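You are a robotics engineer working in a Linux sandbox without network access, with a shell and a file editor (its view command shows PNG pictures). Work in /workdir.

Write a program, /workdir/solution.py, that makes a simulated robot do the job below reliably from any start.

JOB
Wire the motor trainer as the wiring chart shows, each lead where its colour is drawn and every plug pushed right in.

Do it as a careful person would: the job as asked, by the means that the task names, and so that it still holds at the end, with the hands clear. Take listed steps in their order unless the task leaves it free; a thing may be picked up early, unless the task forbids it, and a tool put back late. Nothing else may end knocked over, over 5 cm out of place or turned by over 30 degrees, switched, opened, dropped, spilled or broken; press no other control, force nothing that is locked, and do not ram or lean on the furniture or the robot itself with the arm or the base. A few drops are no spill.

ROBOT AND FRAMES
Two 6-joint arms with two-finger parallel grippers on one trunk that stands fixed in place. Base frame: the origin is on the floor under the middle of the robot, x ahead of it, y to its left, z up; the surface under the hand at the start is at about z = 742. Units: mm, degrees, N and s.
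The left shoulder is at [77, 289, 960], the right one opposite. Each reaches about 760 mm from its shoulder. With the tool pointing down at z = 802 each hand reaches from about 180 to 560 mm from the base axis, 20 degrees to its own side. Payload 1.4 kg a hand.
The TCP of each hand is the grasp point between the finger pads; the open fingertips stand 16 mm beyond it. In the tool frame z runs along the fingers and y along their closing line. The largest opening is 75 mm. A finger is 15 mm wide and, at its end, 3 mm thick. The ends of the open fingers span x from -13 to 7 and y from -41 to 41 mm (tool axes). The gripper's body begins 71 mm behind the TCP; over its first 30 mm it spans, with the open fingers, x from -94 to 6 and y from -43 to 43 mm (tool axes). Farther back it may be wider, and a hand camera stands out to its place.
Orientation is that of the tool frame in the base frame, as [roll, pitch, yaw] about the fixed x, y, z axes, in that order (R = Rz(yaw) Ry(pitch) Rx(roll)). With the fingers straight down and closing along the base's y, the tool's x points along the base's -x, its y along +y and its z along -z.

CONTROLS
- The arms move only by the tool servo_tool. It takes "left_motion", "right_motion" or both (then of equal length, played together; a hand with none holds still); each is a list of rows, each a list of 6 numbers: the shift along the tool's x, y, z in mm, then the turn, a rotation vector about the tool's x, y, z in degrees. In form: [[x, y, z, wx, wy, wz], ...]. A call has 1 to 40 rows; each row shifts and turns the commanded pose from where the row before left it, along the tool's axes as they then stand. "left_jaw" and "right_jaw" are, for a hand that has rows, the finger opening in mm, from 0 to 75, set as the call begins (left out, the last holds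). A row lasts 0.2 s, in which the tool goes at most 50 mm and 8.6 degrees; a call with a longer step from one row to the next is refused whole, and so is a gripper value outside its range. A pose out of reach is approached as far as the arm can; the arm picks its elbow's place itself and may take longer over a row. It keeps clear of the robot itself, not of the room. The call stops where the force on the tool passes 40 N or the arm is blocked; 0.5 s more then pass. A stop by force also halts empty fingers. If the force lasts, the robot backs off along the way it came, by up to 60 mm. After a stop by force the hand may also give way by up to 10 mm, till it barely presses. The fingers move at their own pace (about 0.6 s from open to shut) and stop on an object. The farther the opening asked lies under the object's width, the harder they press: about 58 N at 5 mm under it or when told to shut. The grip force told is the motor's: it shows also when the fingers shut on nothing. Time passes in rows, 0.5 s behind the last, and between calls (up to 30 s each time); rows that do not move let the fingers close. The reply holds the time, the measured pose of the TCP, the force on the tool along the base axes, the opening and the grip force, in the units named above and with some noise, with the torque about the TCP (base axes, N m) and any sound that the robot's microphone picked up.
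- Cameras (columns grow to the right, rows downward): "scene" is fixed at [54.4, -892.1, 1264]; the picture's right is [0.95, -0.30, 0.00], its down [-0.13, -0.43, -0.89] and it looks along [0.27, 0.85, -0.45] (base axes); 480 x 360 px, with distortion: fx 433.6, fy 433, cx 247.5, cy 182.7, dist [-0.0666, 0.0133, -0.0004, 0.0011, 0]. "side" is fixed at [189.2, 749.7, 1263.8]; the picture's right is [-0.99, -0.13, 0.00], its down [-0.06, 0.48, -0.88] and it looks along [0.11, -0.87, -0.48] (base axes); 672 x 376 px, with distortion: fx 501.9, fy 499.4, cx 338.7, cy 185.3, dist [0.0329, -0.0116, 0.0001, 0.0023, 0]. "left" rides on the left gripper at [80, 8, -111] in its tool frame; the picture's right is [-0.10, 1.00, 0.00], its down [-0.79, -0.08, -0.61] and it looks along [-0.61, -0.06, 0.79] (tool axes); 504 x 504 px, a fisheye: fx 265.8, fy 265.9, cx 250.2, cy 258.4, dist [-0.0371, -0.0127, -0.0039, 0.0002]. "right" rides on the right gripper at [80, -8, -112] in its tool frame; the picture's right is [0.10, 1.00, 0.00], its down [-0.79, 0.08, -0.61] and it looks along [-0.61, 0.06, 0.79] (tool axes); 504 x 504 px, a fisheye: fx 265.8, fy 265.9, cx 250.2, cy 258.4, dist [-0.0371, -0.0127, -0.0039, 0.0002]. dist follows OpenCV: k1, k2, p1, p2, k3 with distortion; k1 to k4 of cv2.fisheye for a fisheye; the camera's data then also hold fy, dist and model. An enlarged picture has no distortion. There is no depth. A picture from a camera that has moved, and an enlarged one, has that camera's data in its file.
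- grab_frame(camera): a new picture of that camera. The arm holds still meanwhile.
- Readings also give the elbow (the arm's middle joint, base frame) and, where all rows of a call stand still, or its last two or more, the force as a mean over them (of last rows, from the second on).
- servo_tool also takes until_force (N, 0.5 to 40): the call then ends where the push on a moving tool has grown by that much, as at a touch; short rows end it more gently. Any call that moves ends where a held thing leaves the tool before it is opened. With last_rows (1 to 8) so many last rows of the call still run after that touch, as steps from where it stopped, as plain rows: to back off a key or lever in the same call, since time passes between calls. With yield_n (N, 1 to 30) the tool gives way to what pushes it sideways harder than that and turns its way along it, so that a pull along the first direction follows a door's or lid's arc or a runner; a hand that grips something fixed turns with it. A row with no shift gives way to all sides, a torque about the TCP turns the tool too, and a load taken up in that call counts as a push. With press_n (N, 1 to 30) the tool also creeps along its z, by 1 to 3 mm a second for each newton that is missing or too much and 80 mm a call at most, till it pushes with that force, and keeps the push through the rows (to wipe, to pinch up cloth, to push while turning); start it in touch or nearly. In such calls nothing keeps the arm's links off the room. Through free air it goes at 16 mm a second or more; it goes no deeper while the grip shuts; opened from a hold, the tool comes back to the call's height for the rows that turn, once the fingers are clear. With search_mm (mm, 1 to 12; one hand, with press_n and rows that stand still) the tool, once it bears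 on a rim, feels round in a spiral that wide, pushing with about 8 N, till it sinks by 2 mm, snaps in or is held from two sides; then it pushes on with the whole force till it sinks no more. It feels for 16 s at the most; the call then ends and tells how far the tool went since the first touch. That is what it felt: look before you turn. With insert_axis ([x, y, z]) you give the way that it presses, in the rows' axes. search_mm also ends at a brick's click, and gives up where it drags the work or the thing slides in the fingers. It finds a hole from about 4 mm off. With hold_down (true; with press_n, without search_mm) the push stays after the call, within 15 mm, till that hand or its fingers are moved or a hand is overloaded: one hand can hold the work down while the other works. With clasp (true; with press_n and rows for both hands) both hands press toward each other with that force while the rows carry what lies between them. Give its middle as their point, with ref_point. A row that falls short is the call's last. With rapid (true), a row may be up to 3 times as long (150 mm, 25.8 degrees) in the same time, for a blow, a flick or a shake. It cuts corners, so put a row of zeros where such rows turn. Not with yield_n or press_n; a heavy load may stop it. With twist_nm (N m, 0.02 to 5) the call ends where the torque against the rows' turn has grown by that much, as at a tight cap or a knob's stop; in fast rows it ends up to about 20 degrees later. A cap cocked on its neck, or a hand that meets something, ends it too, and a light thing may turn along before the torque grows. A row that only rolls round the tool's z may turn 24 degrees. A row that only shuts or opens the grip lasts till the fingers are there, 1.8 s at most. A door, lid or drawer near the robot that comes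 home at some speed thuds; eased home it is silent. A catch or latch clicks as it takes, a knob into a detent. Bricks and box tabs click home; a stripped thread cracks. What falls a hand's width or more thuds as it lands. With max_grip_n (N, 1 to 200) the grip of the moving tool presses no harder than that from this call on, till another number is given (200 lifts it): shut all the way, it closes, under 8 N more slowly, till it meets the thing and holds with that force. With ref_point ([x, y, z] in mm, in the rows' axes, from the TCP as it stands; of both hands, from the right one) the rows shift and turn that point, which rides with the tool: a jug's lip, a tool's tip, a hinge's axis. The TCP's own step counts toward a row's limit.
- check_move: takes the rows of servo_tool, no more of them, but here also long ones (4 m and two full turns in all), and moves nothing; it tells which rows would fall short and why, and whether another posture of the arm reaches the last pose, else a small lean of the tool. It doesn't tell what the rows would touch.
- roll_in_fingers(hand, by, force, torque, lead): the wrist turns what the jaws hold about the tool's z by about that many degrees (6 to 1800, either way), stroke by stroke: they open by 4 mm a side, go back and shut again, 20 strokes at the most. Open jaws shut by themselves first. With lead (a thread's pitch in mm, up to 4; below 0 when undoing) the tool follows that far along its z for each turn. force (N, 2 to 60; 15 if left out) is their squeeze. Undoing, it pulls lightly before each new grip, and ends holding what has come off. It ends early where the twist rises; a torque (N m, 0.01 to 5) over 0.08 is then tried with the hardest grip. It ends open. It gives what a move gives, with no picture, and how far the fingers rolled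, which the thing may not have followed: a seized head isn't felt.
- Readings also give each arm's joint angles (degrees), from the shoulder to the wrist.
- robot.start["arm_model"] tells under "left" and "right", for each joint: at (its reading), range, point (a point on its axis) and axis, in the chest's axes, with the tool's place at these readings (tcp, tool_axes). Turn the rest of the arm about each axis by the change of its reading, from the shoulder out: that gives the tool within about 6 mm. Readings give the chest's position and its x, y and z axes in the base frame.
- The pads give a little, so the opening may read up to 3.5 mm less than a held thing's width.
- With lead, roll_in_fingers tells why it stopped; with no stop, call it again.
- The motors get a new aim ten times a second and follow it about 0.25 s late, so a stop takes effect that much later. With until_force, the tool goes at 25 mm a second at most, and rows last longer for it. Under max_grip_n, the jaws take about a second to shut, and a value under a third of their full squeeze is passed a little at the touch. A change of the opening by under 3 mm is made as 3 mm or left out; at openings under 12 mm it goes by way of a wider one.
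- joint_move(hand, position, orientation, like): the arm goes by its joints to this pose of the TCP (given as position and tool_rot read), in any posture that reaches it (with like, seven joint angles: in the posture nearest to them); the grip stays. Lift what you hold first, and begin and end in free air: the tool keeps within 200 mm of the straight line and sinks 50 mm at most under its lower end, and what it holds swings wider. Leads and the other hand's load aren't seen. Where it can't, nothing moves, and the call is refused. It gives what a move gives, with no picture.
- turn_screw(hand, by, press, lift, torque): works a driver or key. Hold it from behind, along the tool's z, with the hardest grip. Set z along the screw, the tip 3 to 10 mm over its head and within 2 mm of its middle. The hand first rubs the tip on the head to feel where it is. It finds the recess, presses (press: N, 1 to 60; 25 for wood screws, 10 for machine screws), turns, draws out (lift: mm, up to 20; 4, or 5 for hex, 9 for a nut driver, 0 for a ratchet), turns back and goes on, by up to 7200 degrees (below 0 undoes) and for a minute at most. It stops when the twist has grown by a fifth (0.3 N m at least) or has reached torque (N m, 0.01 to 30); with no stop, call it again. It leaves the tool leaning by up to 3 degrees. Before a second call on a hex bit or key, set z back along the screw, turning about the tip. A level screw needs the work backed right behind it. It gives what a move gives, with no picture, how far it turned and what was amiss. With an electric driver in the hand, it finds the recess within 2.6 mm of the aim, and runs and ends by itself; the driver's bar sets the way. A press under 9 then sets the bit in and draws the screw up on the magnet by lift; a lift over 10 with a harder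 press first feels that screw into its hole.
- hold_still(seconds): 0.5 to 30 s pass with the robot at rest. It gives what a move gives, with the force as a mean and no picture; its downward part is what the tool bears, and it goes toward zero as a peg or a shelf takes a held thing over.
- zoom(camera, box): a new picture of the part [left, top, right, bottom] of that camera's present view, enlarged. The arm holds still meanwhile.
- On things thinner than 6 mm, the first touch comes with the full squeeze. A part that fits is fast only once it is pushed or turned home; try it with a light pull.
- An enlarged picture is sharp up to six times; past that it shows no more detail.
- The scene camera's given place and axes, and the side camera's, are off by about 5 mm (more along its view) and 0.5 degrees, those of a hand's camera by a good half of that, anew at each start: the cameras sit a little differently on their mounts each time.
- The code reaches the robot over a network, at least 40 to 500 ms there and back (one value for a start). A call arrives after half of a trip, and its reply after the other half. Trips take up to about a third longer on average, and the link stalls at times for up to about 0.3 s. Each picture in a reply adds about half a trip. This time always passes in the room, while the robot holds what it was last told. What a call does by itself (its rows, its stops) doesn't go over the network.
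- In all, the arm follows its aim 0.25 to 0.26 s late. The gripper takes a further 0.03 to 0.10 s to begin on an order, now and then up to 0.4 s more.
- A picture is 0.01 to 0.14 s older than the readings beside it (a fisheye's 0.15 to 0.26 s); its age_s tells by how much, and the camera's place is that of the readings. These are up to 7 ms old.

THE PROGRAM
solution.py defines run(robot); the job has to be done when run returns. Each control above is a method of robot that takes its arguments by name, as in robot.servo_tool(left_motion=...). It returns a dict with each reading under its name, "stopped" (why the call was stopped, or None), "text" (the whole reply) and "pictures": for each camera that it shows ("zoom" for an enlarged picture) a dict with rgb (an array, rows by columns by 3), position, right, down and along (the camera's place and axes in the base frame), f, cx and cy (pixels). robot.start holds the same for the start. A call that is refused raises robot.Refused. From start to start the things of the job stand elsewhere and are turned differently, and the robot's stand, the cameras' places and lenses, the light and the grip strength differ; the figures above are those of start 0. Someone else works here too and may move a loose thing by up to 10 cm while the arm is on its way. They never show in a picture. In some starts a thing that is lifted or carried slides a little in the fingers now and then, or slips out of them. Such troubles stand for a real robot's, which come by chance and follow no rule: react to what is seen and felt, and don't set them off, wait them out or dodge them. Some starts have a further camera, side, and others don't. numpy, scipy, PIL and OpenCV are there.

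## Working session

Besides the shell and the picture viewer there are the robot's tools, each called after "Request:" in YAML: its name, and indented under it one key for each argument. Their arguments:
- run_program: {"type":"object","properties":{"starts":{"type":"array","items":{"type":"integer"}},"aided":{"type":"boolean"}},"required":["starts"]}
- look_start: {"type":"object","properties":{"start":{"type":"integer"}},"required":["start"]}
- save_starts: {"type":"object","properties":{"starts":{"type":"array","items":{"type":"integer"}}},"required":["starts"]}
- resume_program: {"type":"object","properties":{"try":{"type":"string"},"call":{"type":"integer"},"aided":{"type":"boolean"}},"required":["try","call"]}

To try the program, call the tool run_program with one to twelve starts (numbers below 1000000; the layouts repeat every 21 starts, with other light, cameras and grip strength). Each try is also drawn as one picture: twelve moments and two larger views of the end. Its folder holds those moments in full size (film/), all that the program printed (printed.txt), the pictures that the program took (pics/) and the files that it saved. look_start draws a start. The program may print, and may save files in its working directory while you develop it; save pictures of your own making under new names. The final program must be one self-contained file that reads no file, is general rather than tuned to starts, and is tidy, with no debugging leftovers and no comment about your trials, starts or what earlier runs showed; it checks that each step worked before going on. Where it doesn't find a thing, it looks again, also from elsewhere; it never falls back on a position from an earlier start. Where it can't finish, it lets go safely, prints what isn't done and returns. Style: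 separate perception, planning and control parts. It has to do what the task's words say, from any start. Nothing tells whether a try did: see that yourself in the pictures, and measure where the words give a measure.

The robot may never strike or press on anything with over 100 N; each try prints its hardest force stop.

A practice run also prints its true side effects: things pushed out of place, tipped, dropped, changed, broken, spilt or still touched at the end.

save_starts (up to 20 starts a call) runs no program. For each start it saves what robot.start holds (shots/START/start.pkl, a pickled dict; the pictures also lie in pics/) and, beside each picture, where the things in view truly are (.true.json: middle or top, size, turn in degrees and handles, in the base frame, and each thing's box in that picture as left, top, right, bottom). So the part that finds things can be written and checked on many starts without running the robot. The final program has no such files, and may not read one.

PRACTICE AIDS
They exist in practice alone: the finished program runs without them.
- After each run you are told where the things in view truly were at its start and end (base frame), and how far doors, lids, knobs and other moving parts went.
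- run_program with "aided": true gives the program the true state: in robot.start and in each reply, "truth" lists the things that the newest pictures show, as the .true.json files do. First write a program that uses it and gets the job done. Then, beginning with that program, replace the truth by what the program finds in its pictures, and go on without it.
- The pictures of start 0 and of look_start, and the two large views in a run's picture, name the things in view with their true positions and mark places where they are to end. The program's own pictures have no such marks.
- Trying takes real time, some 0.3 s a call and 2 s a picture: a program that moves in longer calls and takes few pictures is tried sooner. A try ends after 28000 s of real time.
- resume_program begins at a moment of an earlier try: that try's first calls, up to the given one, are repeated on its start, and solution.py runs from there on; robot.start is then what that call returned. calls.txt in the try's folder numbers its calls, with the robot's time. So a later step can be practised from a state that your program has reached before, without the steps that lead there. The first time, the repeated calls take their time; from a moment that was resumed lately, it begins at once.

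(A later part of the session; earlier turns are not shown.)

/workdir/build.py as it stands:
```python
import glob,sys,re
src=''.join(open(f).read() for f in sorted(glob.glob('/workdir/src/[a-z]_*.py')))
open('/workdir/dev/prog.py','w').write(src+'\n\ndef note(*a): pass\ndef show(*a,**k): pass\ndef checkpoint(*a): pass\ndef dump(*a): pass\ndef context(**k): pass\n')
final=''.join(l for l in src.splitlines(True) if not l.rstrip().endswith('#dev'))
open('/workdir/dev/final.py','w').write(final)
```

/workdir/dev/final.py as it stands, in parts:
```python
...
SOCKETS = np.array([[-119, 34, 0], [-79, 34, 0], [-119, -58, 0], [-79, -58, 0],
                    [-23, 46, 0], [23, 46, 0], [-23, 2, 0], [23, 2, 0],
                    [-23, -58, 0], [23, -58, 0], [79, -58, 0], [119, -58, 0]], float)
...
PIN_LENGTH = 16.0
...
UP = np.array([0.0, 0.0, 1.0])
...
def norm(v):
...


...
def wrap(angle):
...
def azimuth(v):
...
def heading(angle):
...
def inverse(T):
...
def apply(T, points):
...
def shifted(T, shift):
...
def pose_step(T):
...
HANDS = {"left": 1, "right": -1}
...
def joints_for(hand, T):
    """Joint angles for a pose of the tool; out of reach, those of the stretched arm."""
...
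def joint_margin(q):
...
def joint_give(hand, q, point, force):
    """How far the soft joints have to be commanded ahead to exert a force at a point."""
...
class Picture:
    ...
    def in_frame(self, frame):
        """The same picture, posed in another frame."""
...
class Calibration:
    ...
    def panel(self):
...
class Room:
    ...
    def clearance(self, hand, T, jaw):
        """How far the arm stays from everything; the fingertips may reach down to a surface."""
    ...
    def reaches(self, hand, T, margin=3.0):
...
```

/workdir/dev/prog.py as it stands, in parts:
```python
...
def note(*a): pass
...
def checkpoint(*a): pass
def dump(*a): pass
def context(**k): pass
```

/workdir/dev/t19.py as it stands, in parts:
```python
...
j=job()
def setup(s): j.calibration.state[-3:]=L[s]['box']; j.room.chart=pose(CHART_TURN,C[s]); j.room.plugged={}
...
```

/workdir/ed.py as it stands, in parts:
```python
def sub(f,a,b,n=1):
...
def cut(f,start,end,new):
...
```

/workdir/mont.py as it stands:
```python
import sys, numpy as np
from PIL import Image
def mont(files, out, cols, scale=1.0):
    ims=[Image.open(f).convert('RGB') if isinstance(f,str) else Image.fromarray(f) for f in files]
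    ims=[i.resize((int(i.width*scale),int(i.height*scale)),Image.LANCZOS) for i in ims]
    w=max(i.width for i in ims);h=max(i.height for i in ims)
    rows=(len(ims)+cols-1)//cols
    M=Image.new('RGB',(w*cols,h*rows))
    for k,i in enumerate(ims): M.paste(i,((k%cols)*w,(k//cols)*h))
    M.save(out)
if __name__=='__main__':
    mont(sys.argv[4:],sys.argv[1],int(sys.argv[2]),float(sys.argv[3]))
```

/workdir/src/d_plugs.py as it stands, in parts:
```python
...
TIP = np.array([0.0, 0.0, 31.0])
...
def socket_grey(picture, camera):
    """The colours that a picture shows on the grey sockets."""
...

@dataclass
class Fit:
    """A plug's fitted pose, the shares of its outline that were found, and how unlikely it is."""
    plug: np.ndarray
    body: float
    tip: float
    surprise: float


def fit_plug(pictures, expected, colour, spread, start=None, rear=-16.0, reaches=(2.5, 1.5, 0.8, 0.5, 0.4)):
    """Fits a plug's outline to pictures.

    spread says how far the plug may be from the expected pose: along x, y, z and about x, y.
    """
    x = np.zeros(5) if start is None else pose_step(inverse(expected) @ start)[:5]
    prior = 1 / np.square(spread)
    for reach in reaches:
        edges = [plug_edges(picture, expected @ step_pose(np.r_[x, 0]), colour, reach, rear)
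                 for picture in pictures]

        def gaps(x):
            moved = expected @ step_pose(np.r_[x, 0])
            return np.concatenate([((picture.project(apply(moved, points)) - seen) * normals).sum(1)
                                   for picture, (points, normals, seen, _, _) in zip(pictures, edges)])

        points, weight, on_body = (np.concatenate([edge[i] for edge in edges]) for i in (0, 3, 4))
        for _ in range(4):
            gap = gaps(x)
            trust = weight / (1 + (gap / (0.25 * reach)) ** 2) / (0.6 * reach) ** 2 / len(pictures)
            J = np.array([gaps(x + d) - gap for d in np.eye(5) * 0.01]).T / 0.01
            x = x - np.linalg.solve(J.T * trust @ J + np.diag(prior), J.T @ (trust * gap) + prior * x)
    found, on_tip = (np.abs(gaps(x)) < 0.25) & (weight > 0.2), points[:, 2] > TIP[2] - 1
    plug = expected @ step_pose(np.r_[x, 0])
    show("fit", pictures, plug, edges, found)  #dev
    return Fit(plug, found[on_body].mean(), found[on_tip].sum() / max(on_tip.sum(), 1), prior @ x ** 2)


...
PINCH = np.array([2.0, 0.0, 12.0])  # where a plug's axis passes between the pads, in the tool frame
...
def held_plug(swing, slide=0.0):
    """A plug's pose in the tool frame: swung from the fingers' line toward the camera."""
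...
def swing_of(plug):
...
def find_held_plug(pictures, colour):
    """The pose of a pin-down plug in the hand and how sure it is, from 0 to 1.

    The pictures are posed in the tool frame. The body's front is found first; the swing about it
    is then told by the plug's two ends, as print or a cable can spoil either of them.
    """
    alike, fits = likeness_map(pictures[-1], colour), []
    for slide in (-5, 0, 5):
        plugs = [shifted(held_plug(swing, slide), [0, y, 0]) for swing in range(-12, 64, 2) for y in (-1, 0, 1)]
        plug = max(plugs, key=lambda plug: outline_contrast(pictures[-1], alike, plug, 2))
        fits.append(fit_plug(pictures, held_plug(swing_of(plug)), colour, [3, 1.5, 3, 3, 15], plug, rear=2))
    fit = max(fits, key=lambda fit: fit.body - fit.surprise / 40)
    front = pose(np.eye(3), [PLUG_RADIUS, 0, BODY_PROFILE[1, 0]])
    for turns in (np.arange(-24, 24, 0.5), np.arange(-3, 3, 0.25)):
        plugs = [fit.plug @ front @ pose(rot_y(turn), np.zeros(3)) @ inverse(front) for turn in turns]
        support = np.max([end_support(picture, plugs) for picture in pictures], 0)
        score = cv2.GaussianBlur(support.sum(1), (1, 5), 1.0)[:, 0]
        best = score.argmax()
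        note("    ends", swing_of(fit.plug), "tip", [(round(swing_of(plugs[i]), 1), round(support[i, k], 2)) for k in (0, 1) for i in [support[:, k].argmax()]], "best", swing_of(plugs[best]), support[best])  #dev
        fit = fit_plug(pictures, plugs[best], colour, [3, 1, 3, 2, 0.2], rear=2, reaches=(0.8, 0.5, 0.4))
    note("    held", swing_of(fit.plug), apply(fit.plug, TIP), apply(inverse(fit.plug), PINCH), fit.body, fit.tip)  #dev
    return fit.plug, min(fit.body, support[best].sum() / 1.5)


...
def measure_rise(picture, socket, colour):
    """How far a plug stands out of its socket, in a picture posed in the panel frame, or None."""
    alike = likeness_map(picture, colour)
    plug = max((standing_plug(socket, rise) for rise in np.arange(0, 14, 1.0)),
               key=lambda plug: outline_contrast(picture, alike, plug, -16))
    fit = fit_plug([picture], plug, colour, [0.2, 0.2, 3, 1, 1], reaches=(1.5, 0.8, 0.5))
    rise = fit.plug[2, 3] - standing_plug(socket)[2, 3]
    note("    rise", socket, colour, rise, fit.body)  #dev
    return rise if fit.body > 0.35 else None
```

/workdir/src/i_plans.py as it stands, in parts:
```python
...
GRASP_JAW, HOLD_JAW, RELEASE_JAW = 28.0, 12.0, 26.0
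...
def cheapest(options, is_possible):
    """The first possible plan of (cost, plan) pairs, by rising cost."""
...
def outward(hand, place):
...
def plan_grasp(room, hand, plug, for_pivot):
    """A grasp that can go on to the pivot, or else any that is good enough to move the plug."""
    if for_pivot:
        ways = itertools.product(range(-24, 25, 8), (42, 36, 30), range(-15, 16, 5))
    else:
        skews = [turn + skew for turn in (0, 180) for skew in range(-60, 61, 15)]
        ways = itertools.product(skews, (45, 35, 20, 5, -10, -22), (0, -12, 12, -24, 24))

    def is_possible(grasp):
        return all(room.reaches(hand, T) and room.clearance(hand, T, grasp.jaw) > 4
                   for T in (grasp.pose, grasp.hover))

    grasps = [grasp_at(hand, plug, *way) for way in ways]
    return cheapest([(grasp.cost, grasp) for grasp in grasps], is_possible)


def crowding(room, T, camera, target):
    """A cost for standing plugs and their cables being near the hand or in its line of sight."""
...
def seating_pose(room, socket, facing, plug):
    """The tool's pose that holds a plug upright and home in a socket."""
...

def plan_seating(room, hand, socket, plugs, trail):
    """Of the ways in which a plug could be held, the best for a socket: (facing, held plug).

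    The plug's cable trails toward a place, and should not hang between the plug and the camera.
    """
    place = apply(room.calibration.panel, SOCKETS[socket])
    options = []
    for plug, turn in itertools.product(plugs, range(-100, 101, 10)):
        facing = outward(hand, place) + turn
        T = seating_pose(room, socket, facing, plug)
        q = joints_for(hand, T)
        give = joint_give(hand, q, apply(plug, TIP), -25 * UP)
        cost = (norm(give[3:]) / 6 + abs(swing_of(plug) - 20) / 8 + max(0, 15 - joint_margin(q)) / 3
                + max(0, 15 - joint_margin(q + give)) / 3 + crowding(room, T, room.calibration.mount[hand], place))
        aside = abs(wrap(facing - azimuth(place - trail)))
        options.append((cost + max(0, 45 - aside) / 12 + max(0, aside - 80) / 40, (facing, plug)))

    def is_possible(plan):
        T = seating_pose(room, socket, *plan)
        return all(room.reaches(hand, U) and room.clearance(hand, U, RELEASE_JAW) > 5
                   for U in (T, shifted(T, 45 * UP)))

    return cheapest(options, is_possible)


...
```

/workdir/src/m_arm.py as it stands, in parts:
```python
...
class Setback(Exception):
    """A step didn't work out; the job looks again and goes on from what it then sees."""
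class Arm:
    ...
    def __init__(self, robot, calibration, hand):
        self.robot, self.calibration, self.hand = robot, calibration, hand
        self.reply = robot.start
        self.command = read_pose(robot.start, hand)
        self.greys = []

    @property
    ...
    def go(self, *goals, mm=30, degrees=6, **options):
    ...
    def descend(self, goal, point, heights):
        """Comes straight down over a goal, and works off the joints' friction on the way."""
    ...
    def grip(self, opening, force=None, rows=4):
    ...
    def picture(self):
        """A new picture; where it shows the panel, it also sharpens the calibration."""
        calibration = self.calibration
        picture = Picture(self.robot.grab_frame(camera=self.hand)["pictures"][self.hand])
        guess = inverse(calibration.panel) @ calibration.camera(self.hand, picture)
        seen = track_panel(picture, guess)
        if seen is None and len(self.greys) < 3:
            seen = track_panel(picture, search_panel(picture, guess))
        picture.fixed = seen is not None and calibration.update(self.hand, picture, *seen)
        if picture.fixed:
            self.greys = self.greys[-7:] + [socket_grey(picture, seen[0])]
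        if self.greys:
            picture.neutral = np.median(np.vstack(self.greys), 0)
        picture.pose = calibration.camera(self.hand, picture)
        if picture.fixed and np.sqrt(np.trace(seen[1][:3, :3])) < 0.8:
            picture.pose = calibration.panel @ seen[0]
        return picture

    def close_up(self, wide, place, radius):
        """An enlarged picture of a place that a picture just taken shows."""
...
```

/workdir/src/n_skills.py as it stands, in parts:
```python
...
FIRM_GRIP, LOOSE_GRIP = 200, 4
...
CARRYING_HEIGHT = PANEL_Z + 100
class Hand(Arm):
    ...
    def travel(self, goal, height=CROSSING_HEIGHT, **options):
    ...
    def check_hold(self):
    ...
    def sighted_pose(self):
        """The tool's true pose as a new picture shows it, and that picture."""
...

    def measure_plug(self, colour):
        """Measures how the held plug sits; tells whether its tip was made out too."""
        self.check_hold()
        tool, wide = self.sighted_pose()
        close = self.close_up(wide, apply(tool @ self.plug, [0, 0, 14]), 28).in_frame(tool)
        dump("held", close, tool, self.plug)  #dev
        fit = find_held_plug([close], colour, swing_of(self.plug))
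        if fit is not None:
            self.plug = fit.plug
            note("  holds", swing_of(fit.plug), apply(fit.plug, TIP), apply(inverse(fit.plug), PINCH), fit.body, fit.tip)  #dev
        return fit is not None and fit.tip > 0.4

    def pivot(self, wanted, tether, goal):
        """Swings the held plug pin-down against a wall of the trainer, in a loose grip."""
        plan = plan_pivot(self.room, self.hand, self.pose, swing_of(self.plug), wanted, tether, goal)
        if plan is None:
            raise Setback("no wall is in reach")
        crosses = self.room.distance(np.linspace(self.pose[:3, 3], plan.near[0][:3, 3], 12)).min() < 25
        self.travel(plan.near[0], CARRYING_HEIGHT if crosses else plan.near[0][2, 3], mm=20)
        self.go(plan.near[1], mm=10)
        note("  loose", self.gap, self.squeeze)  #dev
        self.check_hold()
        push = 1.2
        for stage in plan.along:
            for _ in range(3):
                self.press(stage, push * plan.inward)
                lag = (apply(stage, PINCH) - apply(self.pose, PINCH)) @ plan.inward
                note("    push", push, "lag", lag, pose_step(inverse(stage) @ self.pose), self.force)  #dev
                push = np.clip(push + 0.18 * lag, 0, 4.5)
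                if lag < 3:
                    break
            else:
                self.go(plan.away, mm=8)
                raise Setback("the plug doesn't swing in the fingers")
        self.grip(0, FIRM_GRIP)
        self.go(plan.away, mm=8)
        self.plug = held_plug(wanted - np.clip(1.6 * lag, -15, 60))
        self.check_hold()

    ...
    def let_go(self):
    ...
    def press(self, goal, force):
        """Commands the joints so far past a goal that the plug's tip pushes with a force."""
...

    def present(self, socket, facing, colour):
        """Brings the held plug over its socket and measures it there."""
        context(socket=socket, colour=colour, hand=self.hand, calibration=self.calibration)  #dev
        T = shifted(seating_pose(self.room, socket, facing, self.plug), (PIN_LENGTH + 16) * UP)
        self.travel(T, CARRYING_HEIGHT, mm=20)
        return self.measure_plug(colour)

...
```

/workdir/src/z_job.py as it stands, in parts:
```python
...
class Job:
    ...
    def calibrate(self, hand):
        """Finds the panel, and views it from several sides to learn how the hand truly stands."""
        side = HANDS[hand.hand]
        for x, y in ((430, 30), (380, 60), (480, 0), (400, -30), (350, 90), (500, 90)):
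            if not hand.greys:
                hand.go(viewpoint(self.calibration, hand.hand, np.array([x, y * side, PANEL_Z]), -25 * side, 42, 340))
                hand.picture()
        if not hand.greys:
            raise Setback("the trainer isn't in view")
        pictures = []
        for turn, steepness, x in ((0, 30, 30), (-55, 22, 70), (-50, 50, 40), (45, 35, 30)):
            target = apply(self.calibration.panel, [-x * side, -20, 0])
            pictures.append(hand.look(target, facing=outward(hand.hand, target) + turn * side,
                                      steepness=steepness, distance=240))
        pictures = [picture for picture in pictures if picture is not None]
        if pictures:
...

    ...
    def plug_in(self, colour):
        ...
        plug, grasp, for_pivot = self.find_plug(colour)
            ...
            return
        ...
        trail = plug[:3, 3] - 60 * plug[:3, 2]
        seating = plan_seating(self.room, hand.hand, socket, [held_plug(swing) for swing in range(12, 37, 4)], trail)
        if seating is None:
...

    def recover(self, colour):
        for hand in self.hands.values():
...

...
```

```bash
cd /workdir; python3 - <<'E'
from ed import *
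# perception
sub('d_plugs.py','''    """A plug's fitted pose, the shares of its outline that were found, and how unlikely it is."""
    plug: np.ndarray
    body: float
    tip: float
''','''    """A plug's fitted pose, the share of its outline that was found, and how unlikely it is."""
    plug: np.ndarray
    body: float
''')
sub('d_plugs.py','''        points, weight, on_body = (np.concatenate([edge[i] for edge in edges]) for i in (0, 3, 4))''','''        weight, on_body = (np.concatenate([edge[i] for edge in edges]) for i in (3, 4))''')
sub('d_plugs.py','''    found, on_tip = (np.abs(gaps(x)) < 0.25) & (weight > 0.2), points[:, 2] > TIP[2] - 1''','''    found = (np.abs(gaps(x)) < 0.25) & (weight > 0.2)''')
sub('d_plugs.py','''found[on_body].mean(), found[on_tip].sum() / max(on_tip.sum(), 1), prior''','''found[on_body].mean(), prior''')
sub('d_plugs.py',''', fit.body, fit.tip)  #dev''',''', fit.body)  #dev''')
# arm
sub('m_arm.py','''        self.greys = []
''','''        self.sightings = 0  # pictures in which the panel was made out
        self.greys = []
''')
sub('m_arm.py','len(self.greys) < 3:','self.sightings < 3:')
sub('m_arm.py','''            self.greys = self.greys[-7:] + [socket_grey(picture, seen[0])]
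        if self.greys:
            picture.neutral = np.median(np.vstack(self.greys), 0)''','''            self.sightings += 1
            greys = socket_grey(picture, seen[0])
            note("  grey", len(greys), np.median(greys, 0) if len(greys) else None)  #dev
            if len(greys) >= 8 and len(self.greys) < 8:
                self.greys.append(np.median(greys, 0))
        if self.greys:
            picture.neutral = np.median(self.greys, 0)''')
sub('z_job.py','if not hand.greys:','if not hand.sightings:',2)
# plans
cut('i_plans.py','def plan_seating','@dataclass\nclass Pivot','''def can_seat(room, hand, socket, facing, plug):
    T = seating_pose(room, socket, facing, plug)
    return all(room.reaches(hand, U) and room.clearance(hand, U, RELEASE_JAW) > 5
               for U in (T, shifted(T, 45 * UP)))


def seating_options(room, hand, socket, plug, trail):
    """(cost, facing) pairs. The cable trails toward a place, and should not hide the plug."""
    place = apply(room.calibration.panel, SOCKETS[socket])
    for facing in outward(hand, place) + np.arange(-100, 101, 10):
        T = seating_pose(room, socket, facing, plug)
        q = joints_for(hand, T)
        give = joint_give(hand, q, apply(plug, TIP), -25 * UP)
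        aside = abs(wrap(facing - azimuth(place - trail)))
        yield (norm(give[3:]) / 6 + max(0, 15 - joint_margin(q)) / 3 + max(0, 15 - joint_margin(q + give)) / 3
               + crowding(room, T, room.calibration.mount[hand], place)
               + max(0, 45 - aside) / 12 + max(0, aside - 80) / 40), facing


def plan_facing(room, hand, socket, plug, trail, tried=()):
    """The best way to face while a held plug is seated, away from the ways already tried."""
    options = [(cost + sum(max(0, 30 - abs(facing - other)) / 5 for other in tried), facing)
               for cost, facing in seating_options(room, hand, socket, plug, trail)]
    return cheapest(options, lambda facing: can_seat(room, hand, socket, facing, plug))


def plan_swing(room, hand, socket, trail):
    """The swing with which a plug is best held for a socket, with some leeway if possible."""
    options = [(cost + abs(swing - 20) / 8 + (6 - leeway), (facing, swing, leeway))
               for swing in range(12, 41, 4) for leeway in (6, 3, 0)
               for cost, facing in seating_options(room, hand, socket, held_plug(swing), trail)]
    plan = cheapest(options, lambda p: all(can_seat(room, hand, socket, p[0], held_plug(p[1] + off))
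                                           for off in (-p[2], p[2] / 2)))
    return None if plan is None else plan[1]


''')
sub('i_plans.py','''range(-24, 25, 8), (42, 36, 30), range(-15, 16, 5))''','''range(-32, 33, 8), (42, 36, 30), range(-20, 21, 5))''')
# skills
cut('n_skills.py','    def measure_plug','    def pivot','')
sub('n_skills.py','''swing_of(self.plug), wanted, tether, goal)''','''swing_of(self.plug), wanted + 3, tether, goal)''')
cut('n_skills.py','    def present',None,'''    def present(self, socket, colour, trail, tried):
        """Brings the held plug over its socket, measures how it sits, and gives the way to face.

        Where the picture leaves a doubt, another is taken against another background.
        """
        context(socket=socket, colour=colour, hand=self.hand, calibration=self.calibration)  #dev
        pictures, tried = [], list(tried)
        for enough in (0.8, 0.7, 0.55):
            facing = plan_facing(self.room, self.hand, socket, self.plug, trail, tried)
            if facing is None:
                raise Setback("the socket is out of reach")
            T = shifted(seating_pose(self.room, socket, facing, self.plug), (PIN_LENGTH + 18) * UP)
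            self.travel(T, T[2, 3] if pictures else CARRYING_HEIGHT, mm=20)
            self.check_hold()
            tool, wide = self.sighted_pose()
            pictures.append(self.close_up(wide, apply(tool @ self.plug, [0, 0, 12]), 30).in_frame(tool))
            dump("held", pictures[-1], tool, self.plug)  #dev
            plug, sure = find_held_plug(pictures, colour)
            note("  holds", swing_of(plug), "for", swing_of(self.plug), "facing", facing, apply(inverse(plug), PINCH), "sure", sure)  #dev
            if sure < enough:
                tried.append(facing)
                continue
            self.plug = plug
            if can_seat(self.room, self.hand, socket, facing, plug):
                return facing
        raise Setback("the plug can't be made out in the fingers")

    def find_socket(self, socket, facing):
        """Feels for the socket with the pin; gives the pose that has the tip at its mouth."""
        for ahead in (0, 0, 1.5, -1.5):
            mouth = shifted(seating_pose(self.room, socket, facing, self.plug),
                            ahead * heading(facing) + PIN_LENGTH * UP)
            self.go(shifted(mouth, 13 * UP), mm=8, degrees=3)
            tool, _ = self.sighted_pose()
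            note("  line", ahead, pose_step(inverse(self.pose) @ tool))  #dev
            mouth = mouth @ inverse(tool) @ self.pose
            self.descend(mouth, apply(self.plug, TIP), (8, 5, 2.5, 0, -3.5))
            self.depth(mouth)  #dev
            self.press(shifted(mouth, -10 * UP), -5 * UP)
            if self.depth(mouth) > 5.5:
                return mouth
            tool, wide = self.sighted_pose()  #dev
            note("  MISSED", apply(inverse(self.calibration.panel) @ tool @ self.plug, TIP) - SOCKETS[socket])  #dev
            dump("miss", self.close_up(wide, apply(tool @ self.plug, [0, 0, 14]), 28).in_frame(tool), tool, self.plug)  #dev
            self.go(shifted(mouth, 8 * UP), mm=6)
        return None

    def depth(self, mouth):
        """How far the plug's tip is under the panel."""
        tip = apply(self.plug, TIP)
        note("    tip", apply(self.pose, tip) - apply(mouth, tip), self.force, self.reply.get("heard"))  #dev
        return (apply(mouth, tip) - apply(self.pose, tip))[2]

    def push_home(self, mouth):
        """Pushes harder and harder; tells whether the plug was heard to snap in."""
        for force in (10, 16, 21, 26, 30, 34):
            played = self.press(shifted(mouth, -PIN_LENGTH * UP), -force * UP)
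            self.depth(mouth)  #dev
            snapped = "snap" in str(self.reply.get("heard"))
            if snapped or not played:
                break
        self.press(self.pose, 0 * UP)
        tool, wide = self.sighted_pose()  #dev
        dump("home", self.close_up(wide, apply(tool @ self.plug, [0, 0, 14]), 28).in_frame(tool), tool, self.plug)  #dev
        return snapped

    def take_standing(self, socket, rise, trail):
        """Grips a plug that stands in a socket; gives the pose that has its tip at the mouth."""
        swing = plan_swing(self.room, self.hand, socket, trail)
        facing = None if swing is None else plan_facing(self.room, self.hand, socket, held_plug(swing), trail)
        if facing is None:
            raise Setback("the socket is out of reach")
        home = seating_pose(self.room, socket, facing, held_plug(swing))
        self.travel(shifted(home, (rise + 32) * UP), CARRYING_HEIGHT, jaw=RELEASE_JAW)
        tool, _ = self.sighted_pose()
        home = home @ inverse(tool) @ self.pose
        self.descend(home, PINCH, rise + np.array([22, 12, 5, 0]))
        self.grip(0, FIRM_GRIP, rows=5)
        self.plug = held_plug(swing)
        self.check_hold()
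        return shifted(home, PIN_LENGTH * UP)

    def inspect(self, socket, colour):
        """How far a plug stands out of a socket as seen from here, or None."""
        place = apply(self.calibration.panel, SOCKETS[socket] + 17 * UP)
        close = self.close_up(self.picture(), place, 30).in_frame(self.calibration.panel)
        dump("rise", close, socket, colour)  #dev
        return measure_rise(close, socket, colour)
''')
cut('z_job.py','        seating = plan_seating(self.room, hand.hand, socket, [held_plug(swing)','    def recover','''        swing = plan_swing(self.room, hand.hand, socket, trail)
        if swing is None:
            raise Setback("the socket is out of reach")
        hand.pivot(swing, tether, place)
        self.seat(hand, socket, colour, trail)

    def seat(self, hand, socket, colour, trail):
        """Puts the held plug into a socket, and sees to it that it is right in."""
        tried, mouth = [], None
        while mouth is None:
            if len(tried) == 2:
                raise Setback("the pin doesn't find its socket")
            tried.append(hand.present(socket, colour, trail, tried))
            checkpoint(self, "present", colour, socket)  #dev
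            mouth = hand.find_socket(socket, tried[-1])
        for _ in range(3):
            snapped = hand.push_home(mouth)
            hand.let_go()
            self.room.plugged[socket] = colour
            rise = hand.inspect(socket, colour)
            note("  SEATED", colour, socket, "snap", snapped, "rise", rise)  #dev
            if (snapped and rise is None) or (rise is not None and rise < 1.5):
                return
            del self.room.plugged[socket]
            mouth = hand.take_standing(socket, 4.0 if rise is None else rise, trail)
        raise Setback("the plug doesn't go home")

''')
E
python3 build.py; cat > solution.py <<'E'
import sys; sys.path.insert(0,'/workdir/dev'); import harness
def run(robot): harness.go(robot)
E
sed -i 's/(track|fix|chi)/(track|fix|chi|grey)/' lg; cd dev; cat > t20.py <<'E'
from t19 import *
import time
for s in (0,5,12,18):
    setup(s); t=time.time(); out=[]
    for h,S in (('left',(0,4,1,6,2,8)),('right',(9,3,10,5,11,7))):
        for k in S:
            tr=apply(j.calibration.panel,[-300*HANDS[h],0,0]); sw=plan_swing(j.room,h,k,tr); out.append((k,sw,sw and round(plan_facing(j.room,h,k,held_plug(sw),tr)))); j.room.plugged[k]='red'
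    print(s,out,round(time.time()-t))
E
python3 t20.py
```

```text
0 [(0, 20, -127), (4, 20, 7), (1, 20, -130), (6, 16, -127), (2, 16, -146), (8, 16, -144), (9, 20, 24), (3, 20, 27), (10, 20, 35), (5, 20, 18), (11, 20, 27), (7, 20, 130)] 2
5 [(0, 20, 6), (4, 32, 9), (1, 24, 22), (6, 24, -34), (2, 20, -50), (8, 20, -49), (9, 20, 21), (3, 20, 22), (10, 20, 35), (5, 32, 17), (11, 16, 30), (7, 20, 28)] 2
12 [(0, 16, -135), (4, 16, -136), (1, 16, -140), (6, 16, -149), (2, 20, -63), (8, 16, -156), (9, 20, 142), (3, 16, 149), (10, 20, 136), (5, 20, 138), (11, 20, 130), (7, 20, 123)] 2
18 [(0, 20, 1), (4, 32, 2), (1, 24, 7), (6, 24, 40), (2, 20, -63), (8, 20, -54), (9, 20, 16), (3, 28, 14), (10, 20, 30), (5, 36, 10), (11, 20, 16), (7, 24, 22)] 2
```

Request:
run_program:
  starts: [0]

```text
start 0: the program ran to its end; ended at 1904 s after 1274 calls; force stops 0; side effects: none; picture: runs/023_start0/film.png
truly, at the start (base frame, mm): red patch lead middle [292.0, 246.0, 745.0]; red plug middle [250.0, 156.0, 748.0], turned 162.0 degrees; red plug middle [290.0, 151.0, 748.0], turned 164.0 degrees; black patch lead middle [350.0, 220.0, 745.0]; black plug middle [329.0, 126.0, 748.0], turned -4.0 degrees; black plug middle [371.0, 125.0, 748.0], turned 2.0 degrees; yellow patch lead middle [534.0, 247.0, 745.0]; yellow plug middle [467.0, 177.0, 748.0], turned -29.0 degrees; yellow plug middle [503.0, 155.0, 748.0], turned -29.0 degrees; green patch lead middle [274.0, -375.0, 745.0]; green plug middle [234.0, -287.0, 748.0], turned -169.0 degrees; green plug middle [275.0, -278.0, 748.0], turned 13.0 degrees; blue patch lead middle [358.0, -416.0, 745.0]; blue plug middle [352.0, -319.0, 748.0], turned -9.0 degrees; blue plug middle [393.0, -326.0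, 748.0], turned 170.0 degrees; orange patch lead middle [425.0, -369.0, 745.0]
truly, at the end (base frame, mm): red patch lead middle [389.0, 20.0, 829.0]; red plug middle [437.0, -47.0, 803.0], turned -68.0 degrees; red plug middle [415.0, 47.0, 803.0], turned -111.0 degrees; black patch lead middle [377.0, 65.0, 815.0]; black plug middle [419.0, 7.0, 803.0], turned -134.0 degrees; black plug middle [315.0, 132.0, 748.0], turned -167.0 degrees; yellow patch lead middle [359.0, -27.0, 854.0]; yellow plug middle [323.0, 37.0, 804.0], turned -78.0 degrees; yellow plug middle [334.0, -58.0, 803.0], turned -66.0 degrees; green patch lead middle [313.0, -68.0, 864.0]; green plug middle [327.0, -3.0, 803.0], turned -153.0 degrees; green plug middle [339.0, -104.0, 803.0], turned -39.0 degrees; blue patch lead middle [377.0, -150.0, 828.0]; blue plug middle [442.0, -93.0, 803.0], turned 11.0 degrees; blue plug middle [345.0, -160.0, 803.0], turned 153.0 degrees; orange patch lead middle [350.0, -136.0, 874.0]
```

```bash
cd /workdir; ./lg 023 | grep -E "==.*plug|SEATED|SETBACK|MISSED|STOP|END|holds|HEARD|Error|chart|tight" | sed 's/{.*//' | cut -c1-120; grep " grey " runs/023*/log.txt | awk 'NR%6==0' | head -20
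```

```text
 14 chart 0.06 0.84 [16.2 -2. 8.4 0.1 -0.5 -0.3]
 25 == plug red t=50 
 50 holds 18.12 for 18.29 facing -124.64 [-0.6 0.2 -10. ] sure 1.0
 67 SEATED red 0 snap True rise 0.65
 67 == plug red t=118 
 84 == plug red t=151 
 108 holds 19.11 for 16.38 facing -1.88 [1.8 -0.1 -9.3] sure 0.99
 127 SEATED red 4 snap True rise 0.17
 127 == plug black t=231 
 152 holds 17.15 for 19.72 facing -128.42 [-2.3 -0.1 -8.7] sure 0.99
 169 SEATED black 1 snap True rise 0.71
 169 == plug black t=298 
 175 SETBACK the plug isn't where it was seen
 175 == plug black t=312 
 192 == plug black t=344 
 209 == plug black t=377 
 226 == plug black t=411 
 243 == plug yellow t=445 
 267 holds 23.03 for 18.33 facing -84.39 [-0.6 -0. -14. ] sure 0.99
 284 SEATED yellow 2 snap True rise 1.3
 284 == plug yellow t=513 
 308 SETBACK the plug doesn't swing in the fingers
 313 == plug yellow t=566 
 338 holds 16.99 for 17.0 facing -142.1 [-1.5 -0.1 -9.3] sure 1.0
 356 SEATED yellow 8 snap True rise 0.51
 356 == plug green t=635 
 382 holds 15.68 for 18.38 facing 136.26 [-2.3 -0.2 -9. ] sure 0.97
 399 SEATED green 9 snap True rise 0.41
 399 == plug green t=706 
 416 == plug green t=742 
 442 holds 14.41 for 11.97 facing 149.04 [0.2 -0.4 -14.1] sure 0.99
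 451 MISSED [0.6 0.5 -4.1]
 462 MISSED [0.8 0.5 -4.1]
 473 MISSED [-1. -1.1 1.2]
 484 MISSED [1.6 1.2 -4.4]
 489 holds 12.7 for 14.41 facing 29.06 [-0.3 -0.1 -14.5] sure 0.96
 498 MISSED [0.3 -1. -4.4]
 509 MISSED [0.2 -0.9 -4.4]
 520 MISSED [-1.2 1.4 0.8]
 531 MISSED [0.1 -1. -4.4]
 533 SETBACK the pin doesn't find its socket
 538 == plug green t=902 
 562 holds 9.89 for 13.17 facing 149.09 [-2. -0.3 -9.3] sure 0.98
 571 MISSED [0.5 0.6 -4. ]
 582 MISSED [0.5 0.6 -4. ]
 593 MISSED [0.5 0.5 -4.3]
 604 MISSED [0.6 0.6 -4.1]
 609 holds 9.48 for 9.89 facing 39.09 [-2.7 -0.1 -8.4] sure 0.7902778
 612 holds 9.76 for 9.89 facing 9.09 [-2.3 -0.2 -8.9] sure 0.99
 621 MISSED [-0. -0.8 -3.9]
 632 MISSED [-0. -0.8 -3.7]
 643 MISSED [-0.5 2.9 1.6]
 654 MISSED [-0.1 -0.9 -3.9]
 656 SETBACK the pin doesn't find its socket
 661 == plug green t=1058 
 685 holds 9.93 for 14.32 facing 149.09 [-1.5 -0.3 -9.4] sure 0.74
 688 holds 9.5 for 14.32 facing 29.09 [-2. -0.3 -8.8] sure 0.86
 697 MISSED [-0.1 -0.6 -4.5]
 708 MISSED [-0.1 -0.5 -4.3]
 719 MISSED [-0.1 -0.6 -4.4]
 730 MISSED [-0.1 -0.6 -4. ]
 735 holds 13.85 for 9.5 facing 149.09 [4.4 -1.4 -4.2] sure 0.41
 738 holds 9.48 for 9.5 facing -0.91 [-2. -0.3 -8.6] sure 0.88
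 747 MISSED [-0.1 -0.3 -4.4]
 758 MISSED [-0.1 -0.2 -4.2]
 769 MISSED [-1. 2.2 1.1]
 780 MISSED [-0.2 -0.3 -4.2]
 782 SETBACK the pin doesn't find its socket
 787 == plug green t=1226 
 811 holds 13.28 for 14.66 facing 149.1 [0.5 -0.4 -7.2] sure 1.0
 820 MISSED [0.4 0.2 -4.6]
 840 SEATED green 3 snap True rise -0.11
 840 == plug blue t=1306 
 864 holds 14.49 for 18.01 facing 17.58 [-1.9 -0.4 -9.3] sure 0.38520202
 867 holds 14.5 for 18.01 facing 127.58 [-1.9 -0.5 -9.2] sure 0.93
 876 MISSED [-0.2 -2.5 1.1]
 887 MISSED [0.7 0.4 -4.2]
 898 MISSED [-1.8 -1.4 1.1]
 909 MISSED [0.7 0.5 -3.9]
 914 holds 14.18 for 14.5 facing 37.58 [-2.1 -0.3 -9.1] sure 0.99
 923 MISSED [0.1 -0.5 -4.1]
 934 MISSED [0.1 -0.5 -4. ]
 945 MISSED [-1.3 2.4 1.1]
 956 MISSED [0.2 -0.6 -3.8]
 958 SETBACK the pin doesn't find its socket
 963 == plug blue t=1467 
 988 holds 10.57 for 16.21 facing 127.59 [-3.5 -0.3 -7.3] sure 1.0
 997 MISSED [-1.1 -0.9 1.4]
1008 MISSED [0.7 0.3 -4. ]
1019 MISSED [-1.4 -1.4 1.2]
1030 MISSED [0.8 0.2 -4.4]
1035 holds 10.97 for 10.57 facing 27.6 [-2.4 -0.3 -8.7] sure 0.86
1053 SEATED blue 10 snap True rise 0.23
1053 == plug blue t=1583 
1077 holds 23.22 for 19.79 facing 19.79 [1. -0.3 -11.9] sure 0.99
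1086 MISSED [-0.1 -0.2 -4.3]
1097 MISSED [-0.2 -0.1 -4.4]
1108 MISSED [-0.9 2.6 0.6]
1129 SEATED blue 5 snap True rise 0.29
1129 == plug orange t=1698 
1153 holds 12.7 for 14.98 facing 30.66 [-2.9 -0.4 -8.4] sure 1.0
1162 MISSED [0. -0.7 -4. ]
1173 MISSED [0. -0.7 -3.9]
1184 MISSED [-0.6 1.5 1.5]
1195 MISSED [-0. -0.7 -4. ]
1200 holds 13.36 for 12.7 facing 0.66 [-1.5 -0.3 -10.1] sure 1.0
1219 SEATED orange 11 snap True rise 0.4
1219 == plug orange t=1812 
1225 SETBACK the plug isn't where it was seen
1225 == plug orange t=1820 
1250 holds 11.02 for 17.8 facing 132.19 [1.8 -0.3 -0.4] sure 0.63521296
1253 holds 6.07 for 17.8 facing 32.19 [-3.9 -0.3 -4.6] sure 0.87
1256 holds 6.16 for 6.07 facing -47.81 [-3.8 -0.3 -4.6] sure 0.77
1273 SEATED orange 7 snap True rise 0.2
1274 END real 3737 cpu 91
  14   grey 8 [116.7 120.  118.7]
  28   grey 9 [155.7 158.2 159.5]
  72   grey 0 None
 129   grey 8 [156.8 159.5 159.6]
 177   grey 32 [137.3 139.  140.5]
 269   grey 16 [118.4 116.4 100.5]
 340   grey 52 [144.7 142.7 141.8]
 394   grey 40 [165.8 158.4 153.5]
 444   grey 48 [157.6 145.5 136.3]
 477   grey 48 [148.5 138.5 122.8]
 509   grey 45 [155.1 140.1 113.9]
 561   grey 48 [159.6 147.6 110.3]
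 593   grey 40 [145.4 141.4 107.1]
 621   grey 48 [168.8 146.3  88.1]
 654   grey 48 [172.4 147.9  93.4]
 701   grey 50 [160.3 148.3 131.1]
 734   grey 48 [185.9 158.6 146.1]
 762   grey 48 [164.1 146.1 108.6]
 813   grey 48 [163.2 133.2 118.8]
 863   grey 36 [153.8 140.1 107. ]
```

View /workdir/runs/023_start0/film.png

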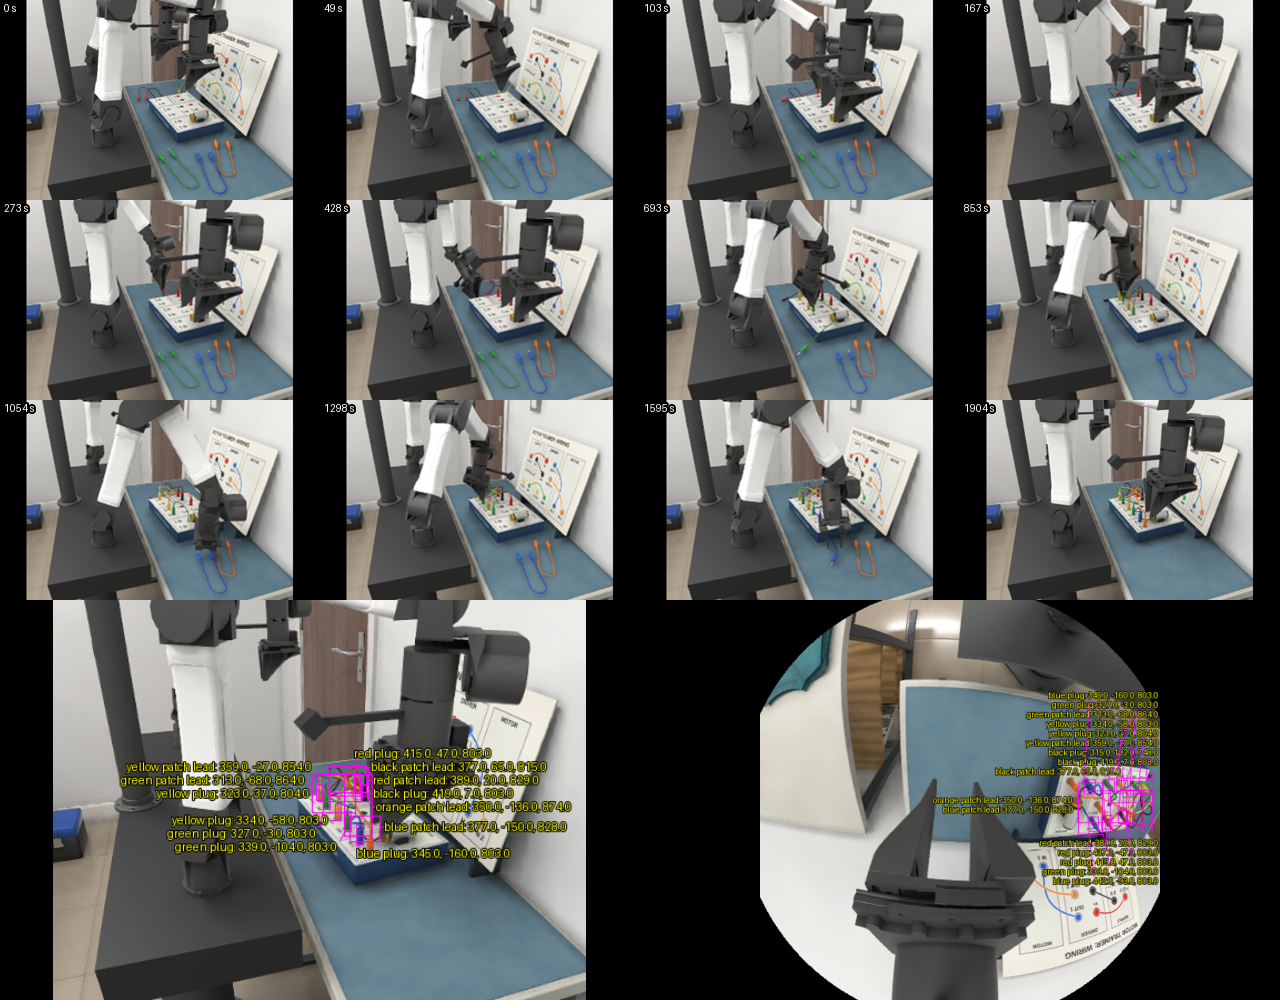

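```bash
cd /workdir; ./lg 023 | grep -B1 MISSED | grep -v '^--' | awk '/tip/{t=$0} /MISSED/{print t, "|", $0}' | sed 's/None//; s/ \[[^]]*\] *|/ |/' | awk 'NR%3==0' | cut -c1-90; ./lg 023 67 84 | grep -vE "desc|ends| held"; ./lg 023 169 226 | grep -vE "desc|ends| held" | cut -c1-170
```

```text
 472 tip [1.3 -0.9 0.4] |  473 MISSED [-1. -1.1 1.2]
 508 tip [-2. -0.4 -5.1] |  509 MISSED [0.2 -0.9 -4.4]
 570 tip [-0. -0.6 -4.7] |  571 MISSED [0.5 0.6 -4. ]
 603 tip [-1. 0.9 -5. ] |  604 MISSED [0.6 0.6 -4.1]
 642 tip [0.5 0.7 0.7] |  643 MISSED [-0.5 2.9 1.6]
 707 tip [-0.8 -0.1 -5.1] |  708 MISSED [-0.1 -0.5 -4.3]
 746 tip [-1.4 1. -4.6] |  747 MISSED [-0.1 -0.3 -4.4]
 779 tip [0.6 0.3 -5.1] |  780 MISSED [-0.2 -0.3 -4.2]
 886 tip [0.5 -0.1 -4.6] |  887 MISSED [0.7 0.4 -4.2]
 922 tip [-1.7 0.7 -4.6] |  923 MISSED [0.1 -0.5 -4.1]
 955 tip [0. 0.7 -4.3] |  956 MISSED [0.2 -0.6 -3.8]
1018 tip [-0.4 -0.4 0.5] | 1019 MISSED [-1.4 -1.4 1.2]
1096 tip [-0.6 -0.4 -5.4] | 1097 MISSED [-0.2 -0.1 -4.4]
1172 tip [-1.3 0.8 -4.4] | 1173 MISSED [0. -0.7 -3.9]
 67 rise 0 red 0.65 0.93
 67 SEATED red 0 snap True rise 0.65
 67 == plug red t=118 {0: 'red'}
 69 scan red [(1.13, ([269., 148.]), 172)]
 69 scan yellow []
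 69 scan green []
 69 scan blue []
 69 scan orange []
 70 plug red [270.1 147.8 748.5] 173.94 0.63 False 9.5
 73 hover [-2.5 -0.2 0.9 -1.5 -0.8 0. ] 0.8
 77 down [0. 0.1 -2.7] [-0.9 -0.4 1.4]
 78 shut [-0.2 -0.2 -2.6] 10.9 57.5
 84 == plug red t=151 {0: 'red'}
 169 rise 1 black 0.71 0.81
 169 SEATED black 1 snap True rise 0.71
 169 == plug black t=298 {0: 'red', 4: 'red', 1: 'black'}
 171 scan black [(0.96, ([424., 108.]), 165), (0.77, ([188., -34.]), -8), (0.7, ([181., -32.]), 158), (0.66, ([183., 182.]), 7), (0.57, ([184., -75.]), 98), (0.54, ([182.
 171 scan green []
 171 scan blue []
 171 scan orange []
 172 plug black [424.9 106.7 747.8] 163.37 0.48 False 17.65
 175 hover [-3.7 -1.4 -0.9 -0.8 4.4 0. ] 0.22
 175 SETBACK the plug isn't where it was seen
 175 == plug black t=312 {0: 'red', 4: 'red', 1: 'black'}
 177 scan black [(1.15, ([425., 106.]), 165)]
 177 scan green []
 177 scan blue []
 177 scan orange []
 178 plug black [427.7 104.7 747.7] 163.24 0.82 False 22.13
 181 hover [-2.6 2.8 0. 0.8 5.8 0. ] 0.46
 185 down [0.5 -0.9 -0.3] [0.7 0.9 0.5]
 186 shut [0.5 -2.9 0.6] 11.8 57.9
 192 == plug black t=344 {0: 'red', 4: 'red', 1: 'black'}
 194 scan black [(1.06, ([337., 134.]), 120)]
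 194 scan green []
 194 scan blue []
 194 scan orange []
 195 plug black [336.9 133.9 747.4] 123.55 0.6 False 3.38
 198 hover [-1.1 -1.2 -0.2 1. -2.8 -0. ] 0.66
 202 down [0.8 0.3 -0.3] [-2.9 1.8 7.8]
 203 shut [2. -0.8 0.4] 10.9 58.4
 209 == plug black t=377 {0: 'red', 4: 'red', 1: 'black'}
 211 scan black [(1.12, ([316., 136.]), 112), (0.89, ([187., -36.]), -8), (0.89, ([187., -36.]), -8), (0.7, ([187., 179.]), 7), (0.57, ([189., -86.]), 98), (0.57, ([189.,
 211 scan green []
 211 scan blue []
 211 scan orange []
 212 plug black [316.3 134.8 747.4] 113.33 0.57 False 3.38
 215 hover [-1.1 -1.1 0.5 1. -3.5 -0. ] 0.67
 219 down [-0.5 0.2 -0.1] [-2.2 2.5 7.7]
 220 shut [-0.4 -0.9 0.2] 11.5 58.3
 226 == plug black t=411 {0: 'red', 4: 'red', 1: 'black'}
```

```bash
cd /workdir; ./lg 023 | grep -E "^ *[0-9]+ plug " | cut -c1-90; ls runs/023*/pics | sed -n '20,30p'; python3 mont.py v/a.png 4 0.85 $(for n in 069 086 171 177 194 211 401 418; do ls runs/023*/pics/$n*.png 2>/dev/null| head -1; done)
```

```text
 29 plug red [285.5 162.6 748.1] -103.66 0.89 True 0.0
 70 plug red [270.1 147.8 748.5] 173.94 0.63 False 9.5
 87 plug red [355. 198. 748.3] -142.18 0.52 True 5.19
 130 plug black [325.4 139. 747.4] -92.66 0.88 True 0.0
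 172 plug black [424.9 106.7 747.8] 163.37 0.48 False 17.65
 178 plug black [427.7 104.7 747.7] 163.24 0.82 False 22.13
 195 plug black [336.9 133.9 747.4] 123.55 0.6 False 3.38
 212 plug black [316.3 134.8 747.4] 113.33 0.57 False 3.38
 229 plug black [318.3 133.2 747.4] 118.21 0.72 False 3.38
 246 plug yellow [464.1 193. 748.6] -119.32 0.63 True 2.47
 287 plug yellow [477. 147.5 748.2] 12.39 0.45 True 0.0
 316 plug yellow [401.7 161.4 749.1] -7.89 0.64 True 0.0
 360 plug green [279.6 -274.9 748.3] 103.59 0.47 True 1.23
 402 plug green [256.9 -249.8 748.6] -155.69 0.7 False 9.3
 421 plug green [389.2 -262.4 748.4] 132.52 0.65 True 7.33
 541 plug green [420.1 -243.8 748.4] 47.75 0.61 True 0.0
 664 plug green [398.8 -259.3 748.5] 0.39 0.66 True 0.0
 790 plug green [378.6 -264. 748.5] 5.4 0.65 True 0.0
 843 plug blue [355.5 -314.2 748.3] 81.45 0.71 True 0.0
 966 plug blue [385.9 -285.8 748.4] 29.11 0.72 True 0.0
1056 plug blue [336.5 -316.7 748.8] -127.96 0.76 True 5.94
1132 plug orange [442.9 -266.3 748.6] 69.56 0.58 True 0.0
1222 plug orange [437.4 -248.9 748.3] -1.24 0.45 True 0.0
1228 plug orange [437.6 -249.1 748.1] -0.3 0.55 True 0.0
018_left.png
022_right.json
022_right.png
025_right.json
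025_right.png
027_right.json
027_right.png
030_right.json
030_right.png
033_right.json
033_right.png
```

View /workdir/v/a.png

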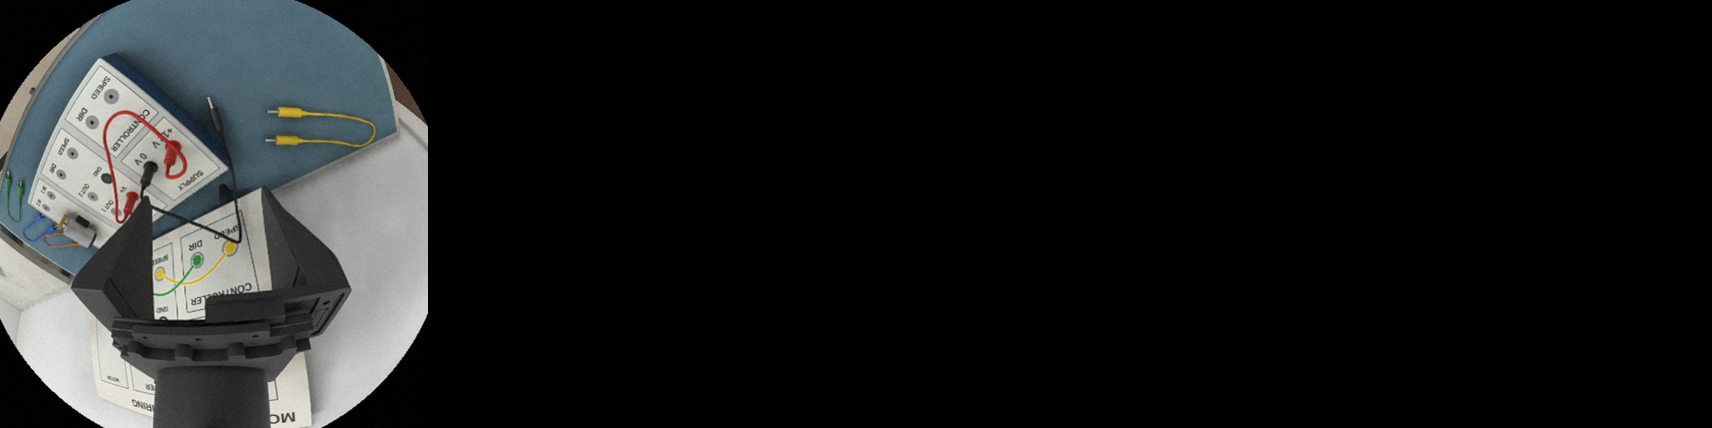

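```bash
cd /workdir; ls runs/023*/pics/*.png | xargs -n1 basename | sort -n | head -70 | tr '\n' ' '; sed -n 66,72p runs/023*/calls.txt | cut -c1-100; ls runs/023*/pics | wc -l
```

```text
000_left.png 000_right.png 000_scene.png 000_side.png 005_left.png 008_left.png 010_left.png 013_left.png 016_left.png 018_left.png 022_right.png 025_right.png 027_right.png 030_right.png 033_right.png 037_left.png 038_zoom.png 041_left.png 042_zoom.png 063_left.png 064_zoom.png 067_left.png 079_left.png 080_zoom.png 084_left.png 085_zoom.png 088_left.png 089_zoom.png 091_left.png 092_zoom.png 109_left.png 110_zoom.png 112_left.png 113_zoom.png 134_left.png 135_zoom.png 137_left.png 151_left.png 152_zoom.png 155_left.png 156_zoom.png 158_left.png 159_zoom.png 162_left.png 163_zoom.png 183_left.png 184_zoom.png 186_left.png 197_left.png 198_zoom.png 201_left.png 202_zoom.png 205_left.png 206_zoom.png 208_left.png 209_zoom.png 211_left.png 212_zoom.png 215_left.png 216_zoom.png 230_left.png 231_zoom.png 233_left.png 234_zoom.png 249_left.png 250_zoom.png 252_left.png 253_zoom.png 267_left.png 268_zoom.png 66 118.1 s grab_frame
67 118.7 s zoom
68 123.9 s servo_tool
69 124.1 s grab_frame
70 125.5 s zoom
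71 129.4 s servo_tool
72 129.6 s grab_frame
706
```

```bash
cd /workdir; cat > pic.py <<'E'
import sys,glob,os
from mont import mont
def files(run):
    d=sorted(glob.glob('/workdir/runs/%s*'%run))[0]
    calls=[int(l.split()[0]) for l in open(d+'/calls.txt') if l.split()[0].isdigit() and ('grab_frame' in l or 'zoom' in l)]
    P=sorted([f for f in glob.glob(d+'/pics/*.png') if int(os.path.basename(f).split('_')[0])>0],key=lambda f:int(os.path.basename(f).split('_')[0]))
    n=min(len(calls),len(P)); return dict(zip(calls[-n:],P[-n:]))
if __name__=='__main__':
    F=files(sys.argv[1]); from PIL import Image; import numpy as np
    ims=[]
    for c in sys.argv[4:]:
        k=max(x for x in F if x<=int(c)); im=Image.open(F[k]).convert('RGB'); s=int(sys.argv[3]); ims.append(np.array(im.resize((s,s*im.height//im.width),Image.LANCZOS)))
    mont(ims,'/workdir/v/a.png',int(sys.argv[2]))
E
python3 pic.py 023 4 450 69 86 171 177 194 211 401 420 286 1055 1221 540
```

```text
(no output)
```

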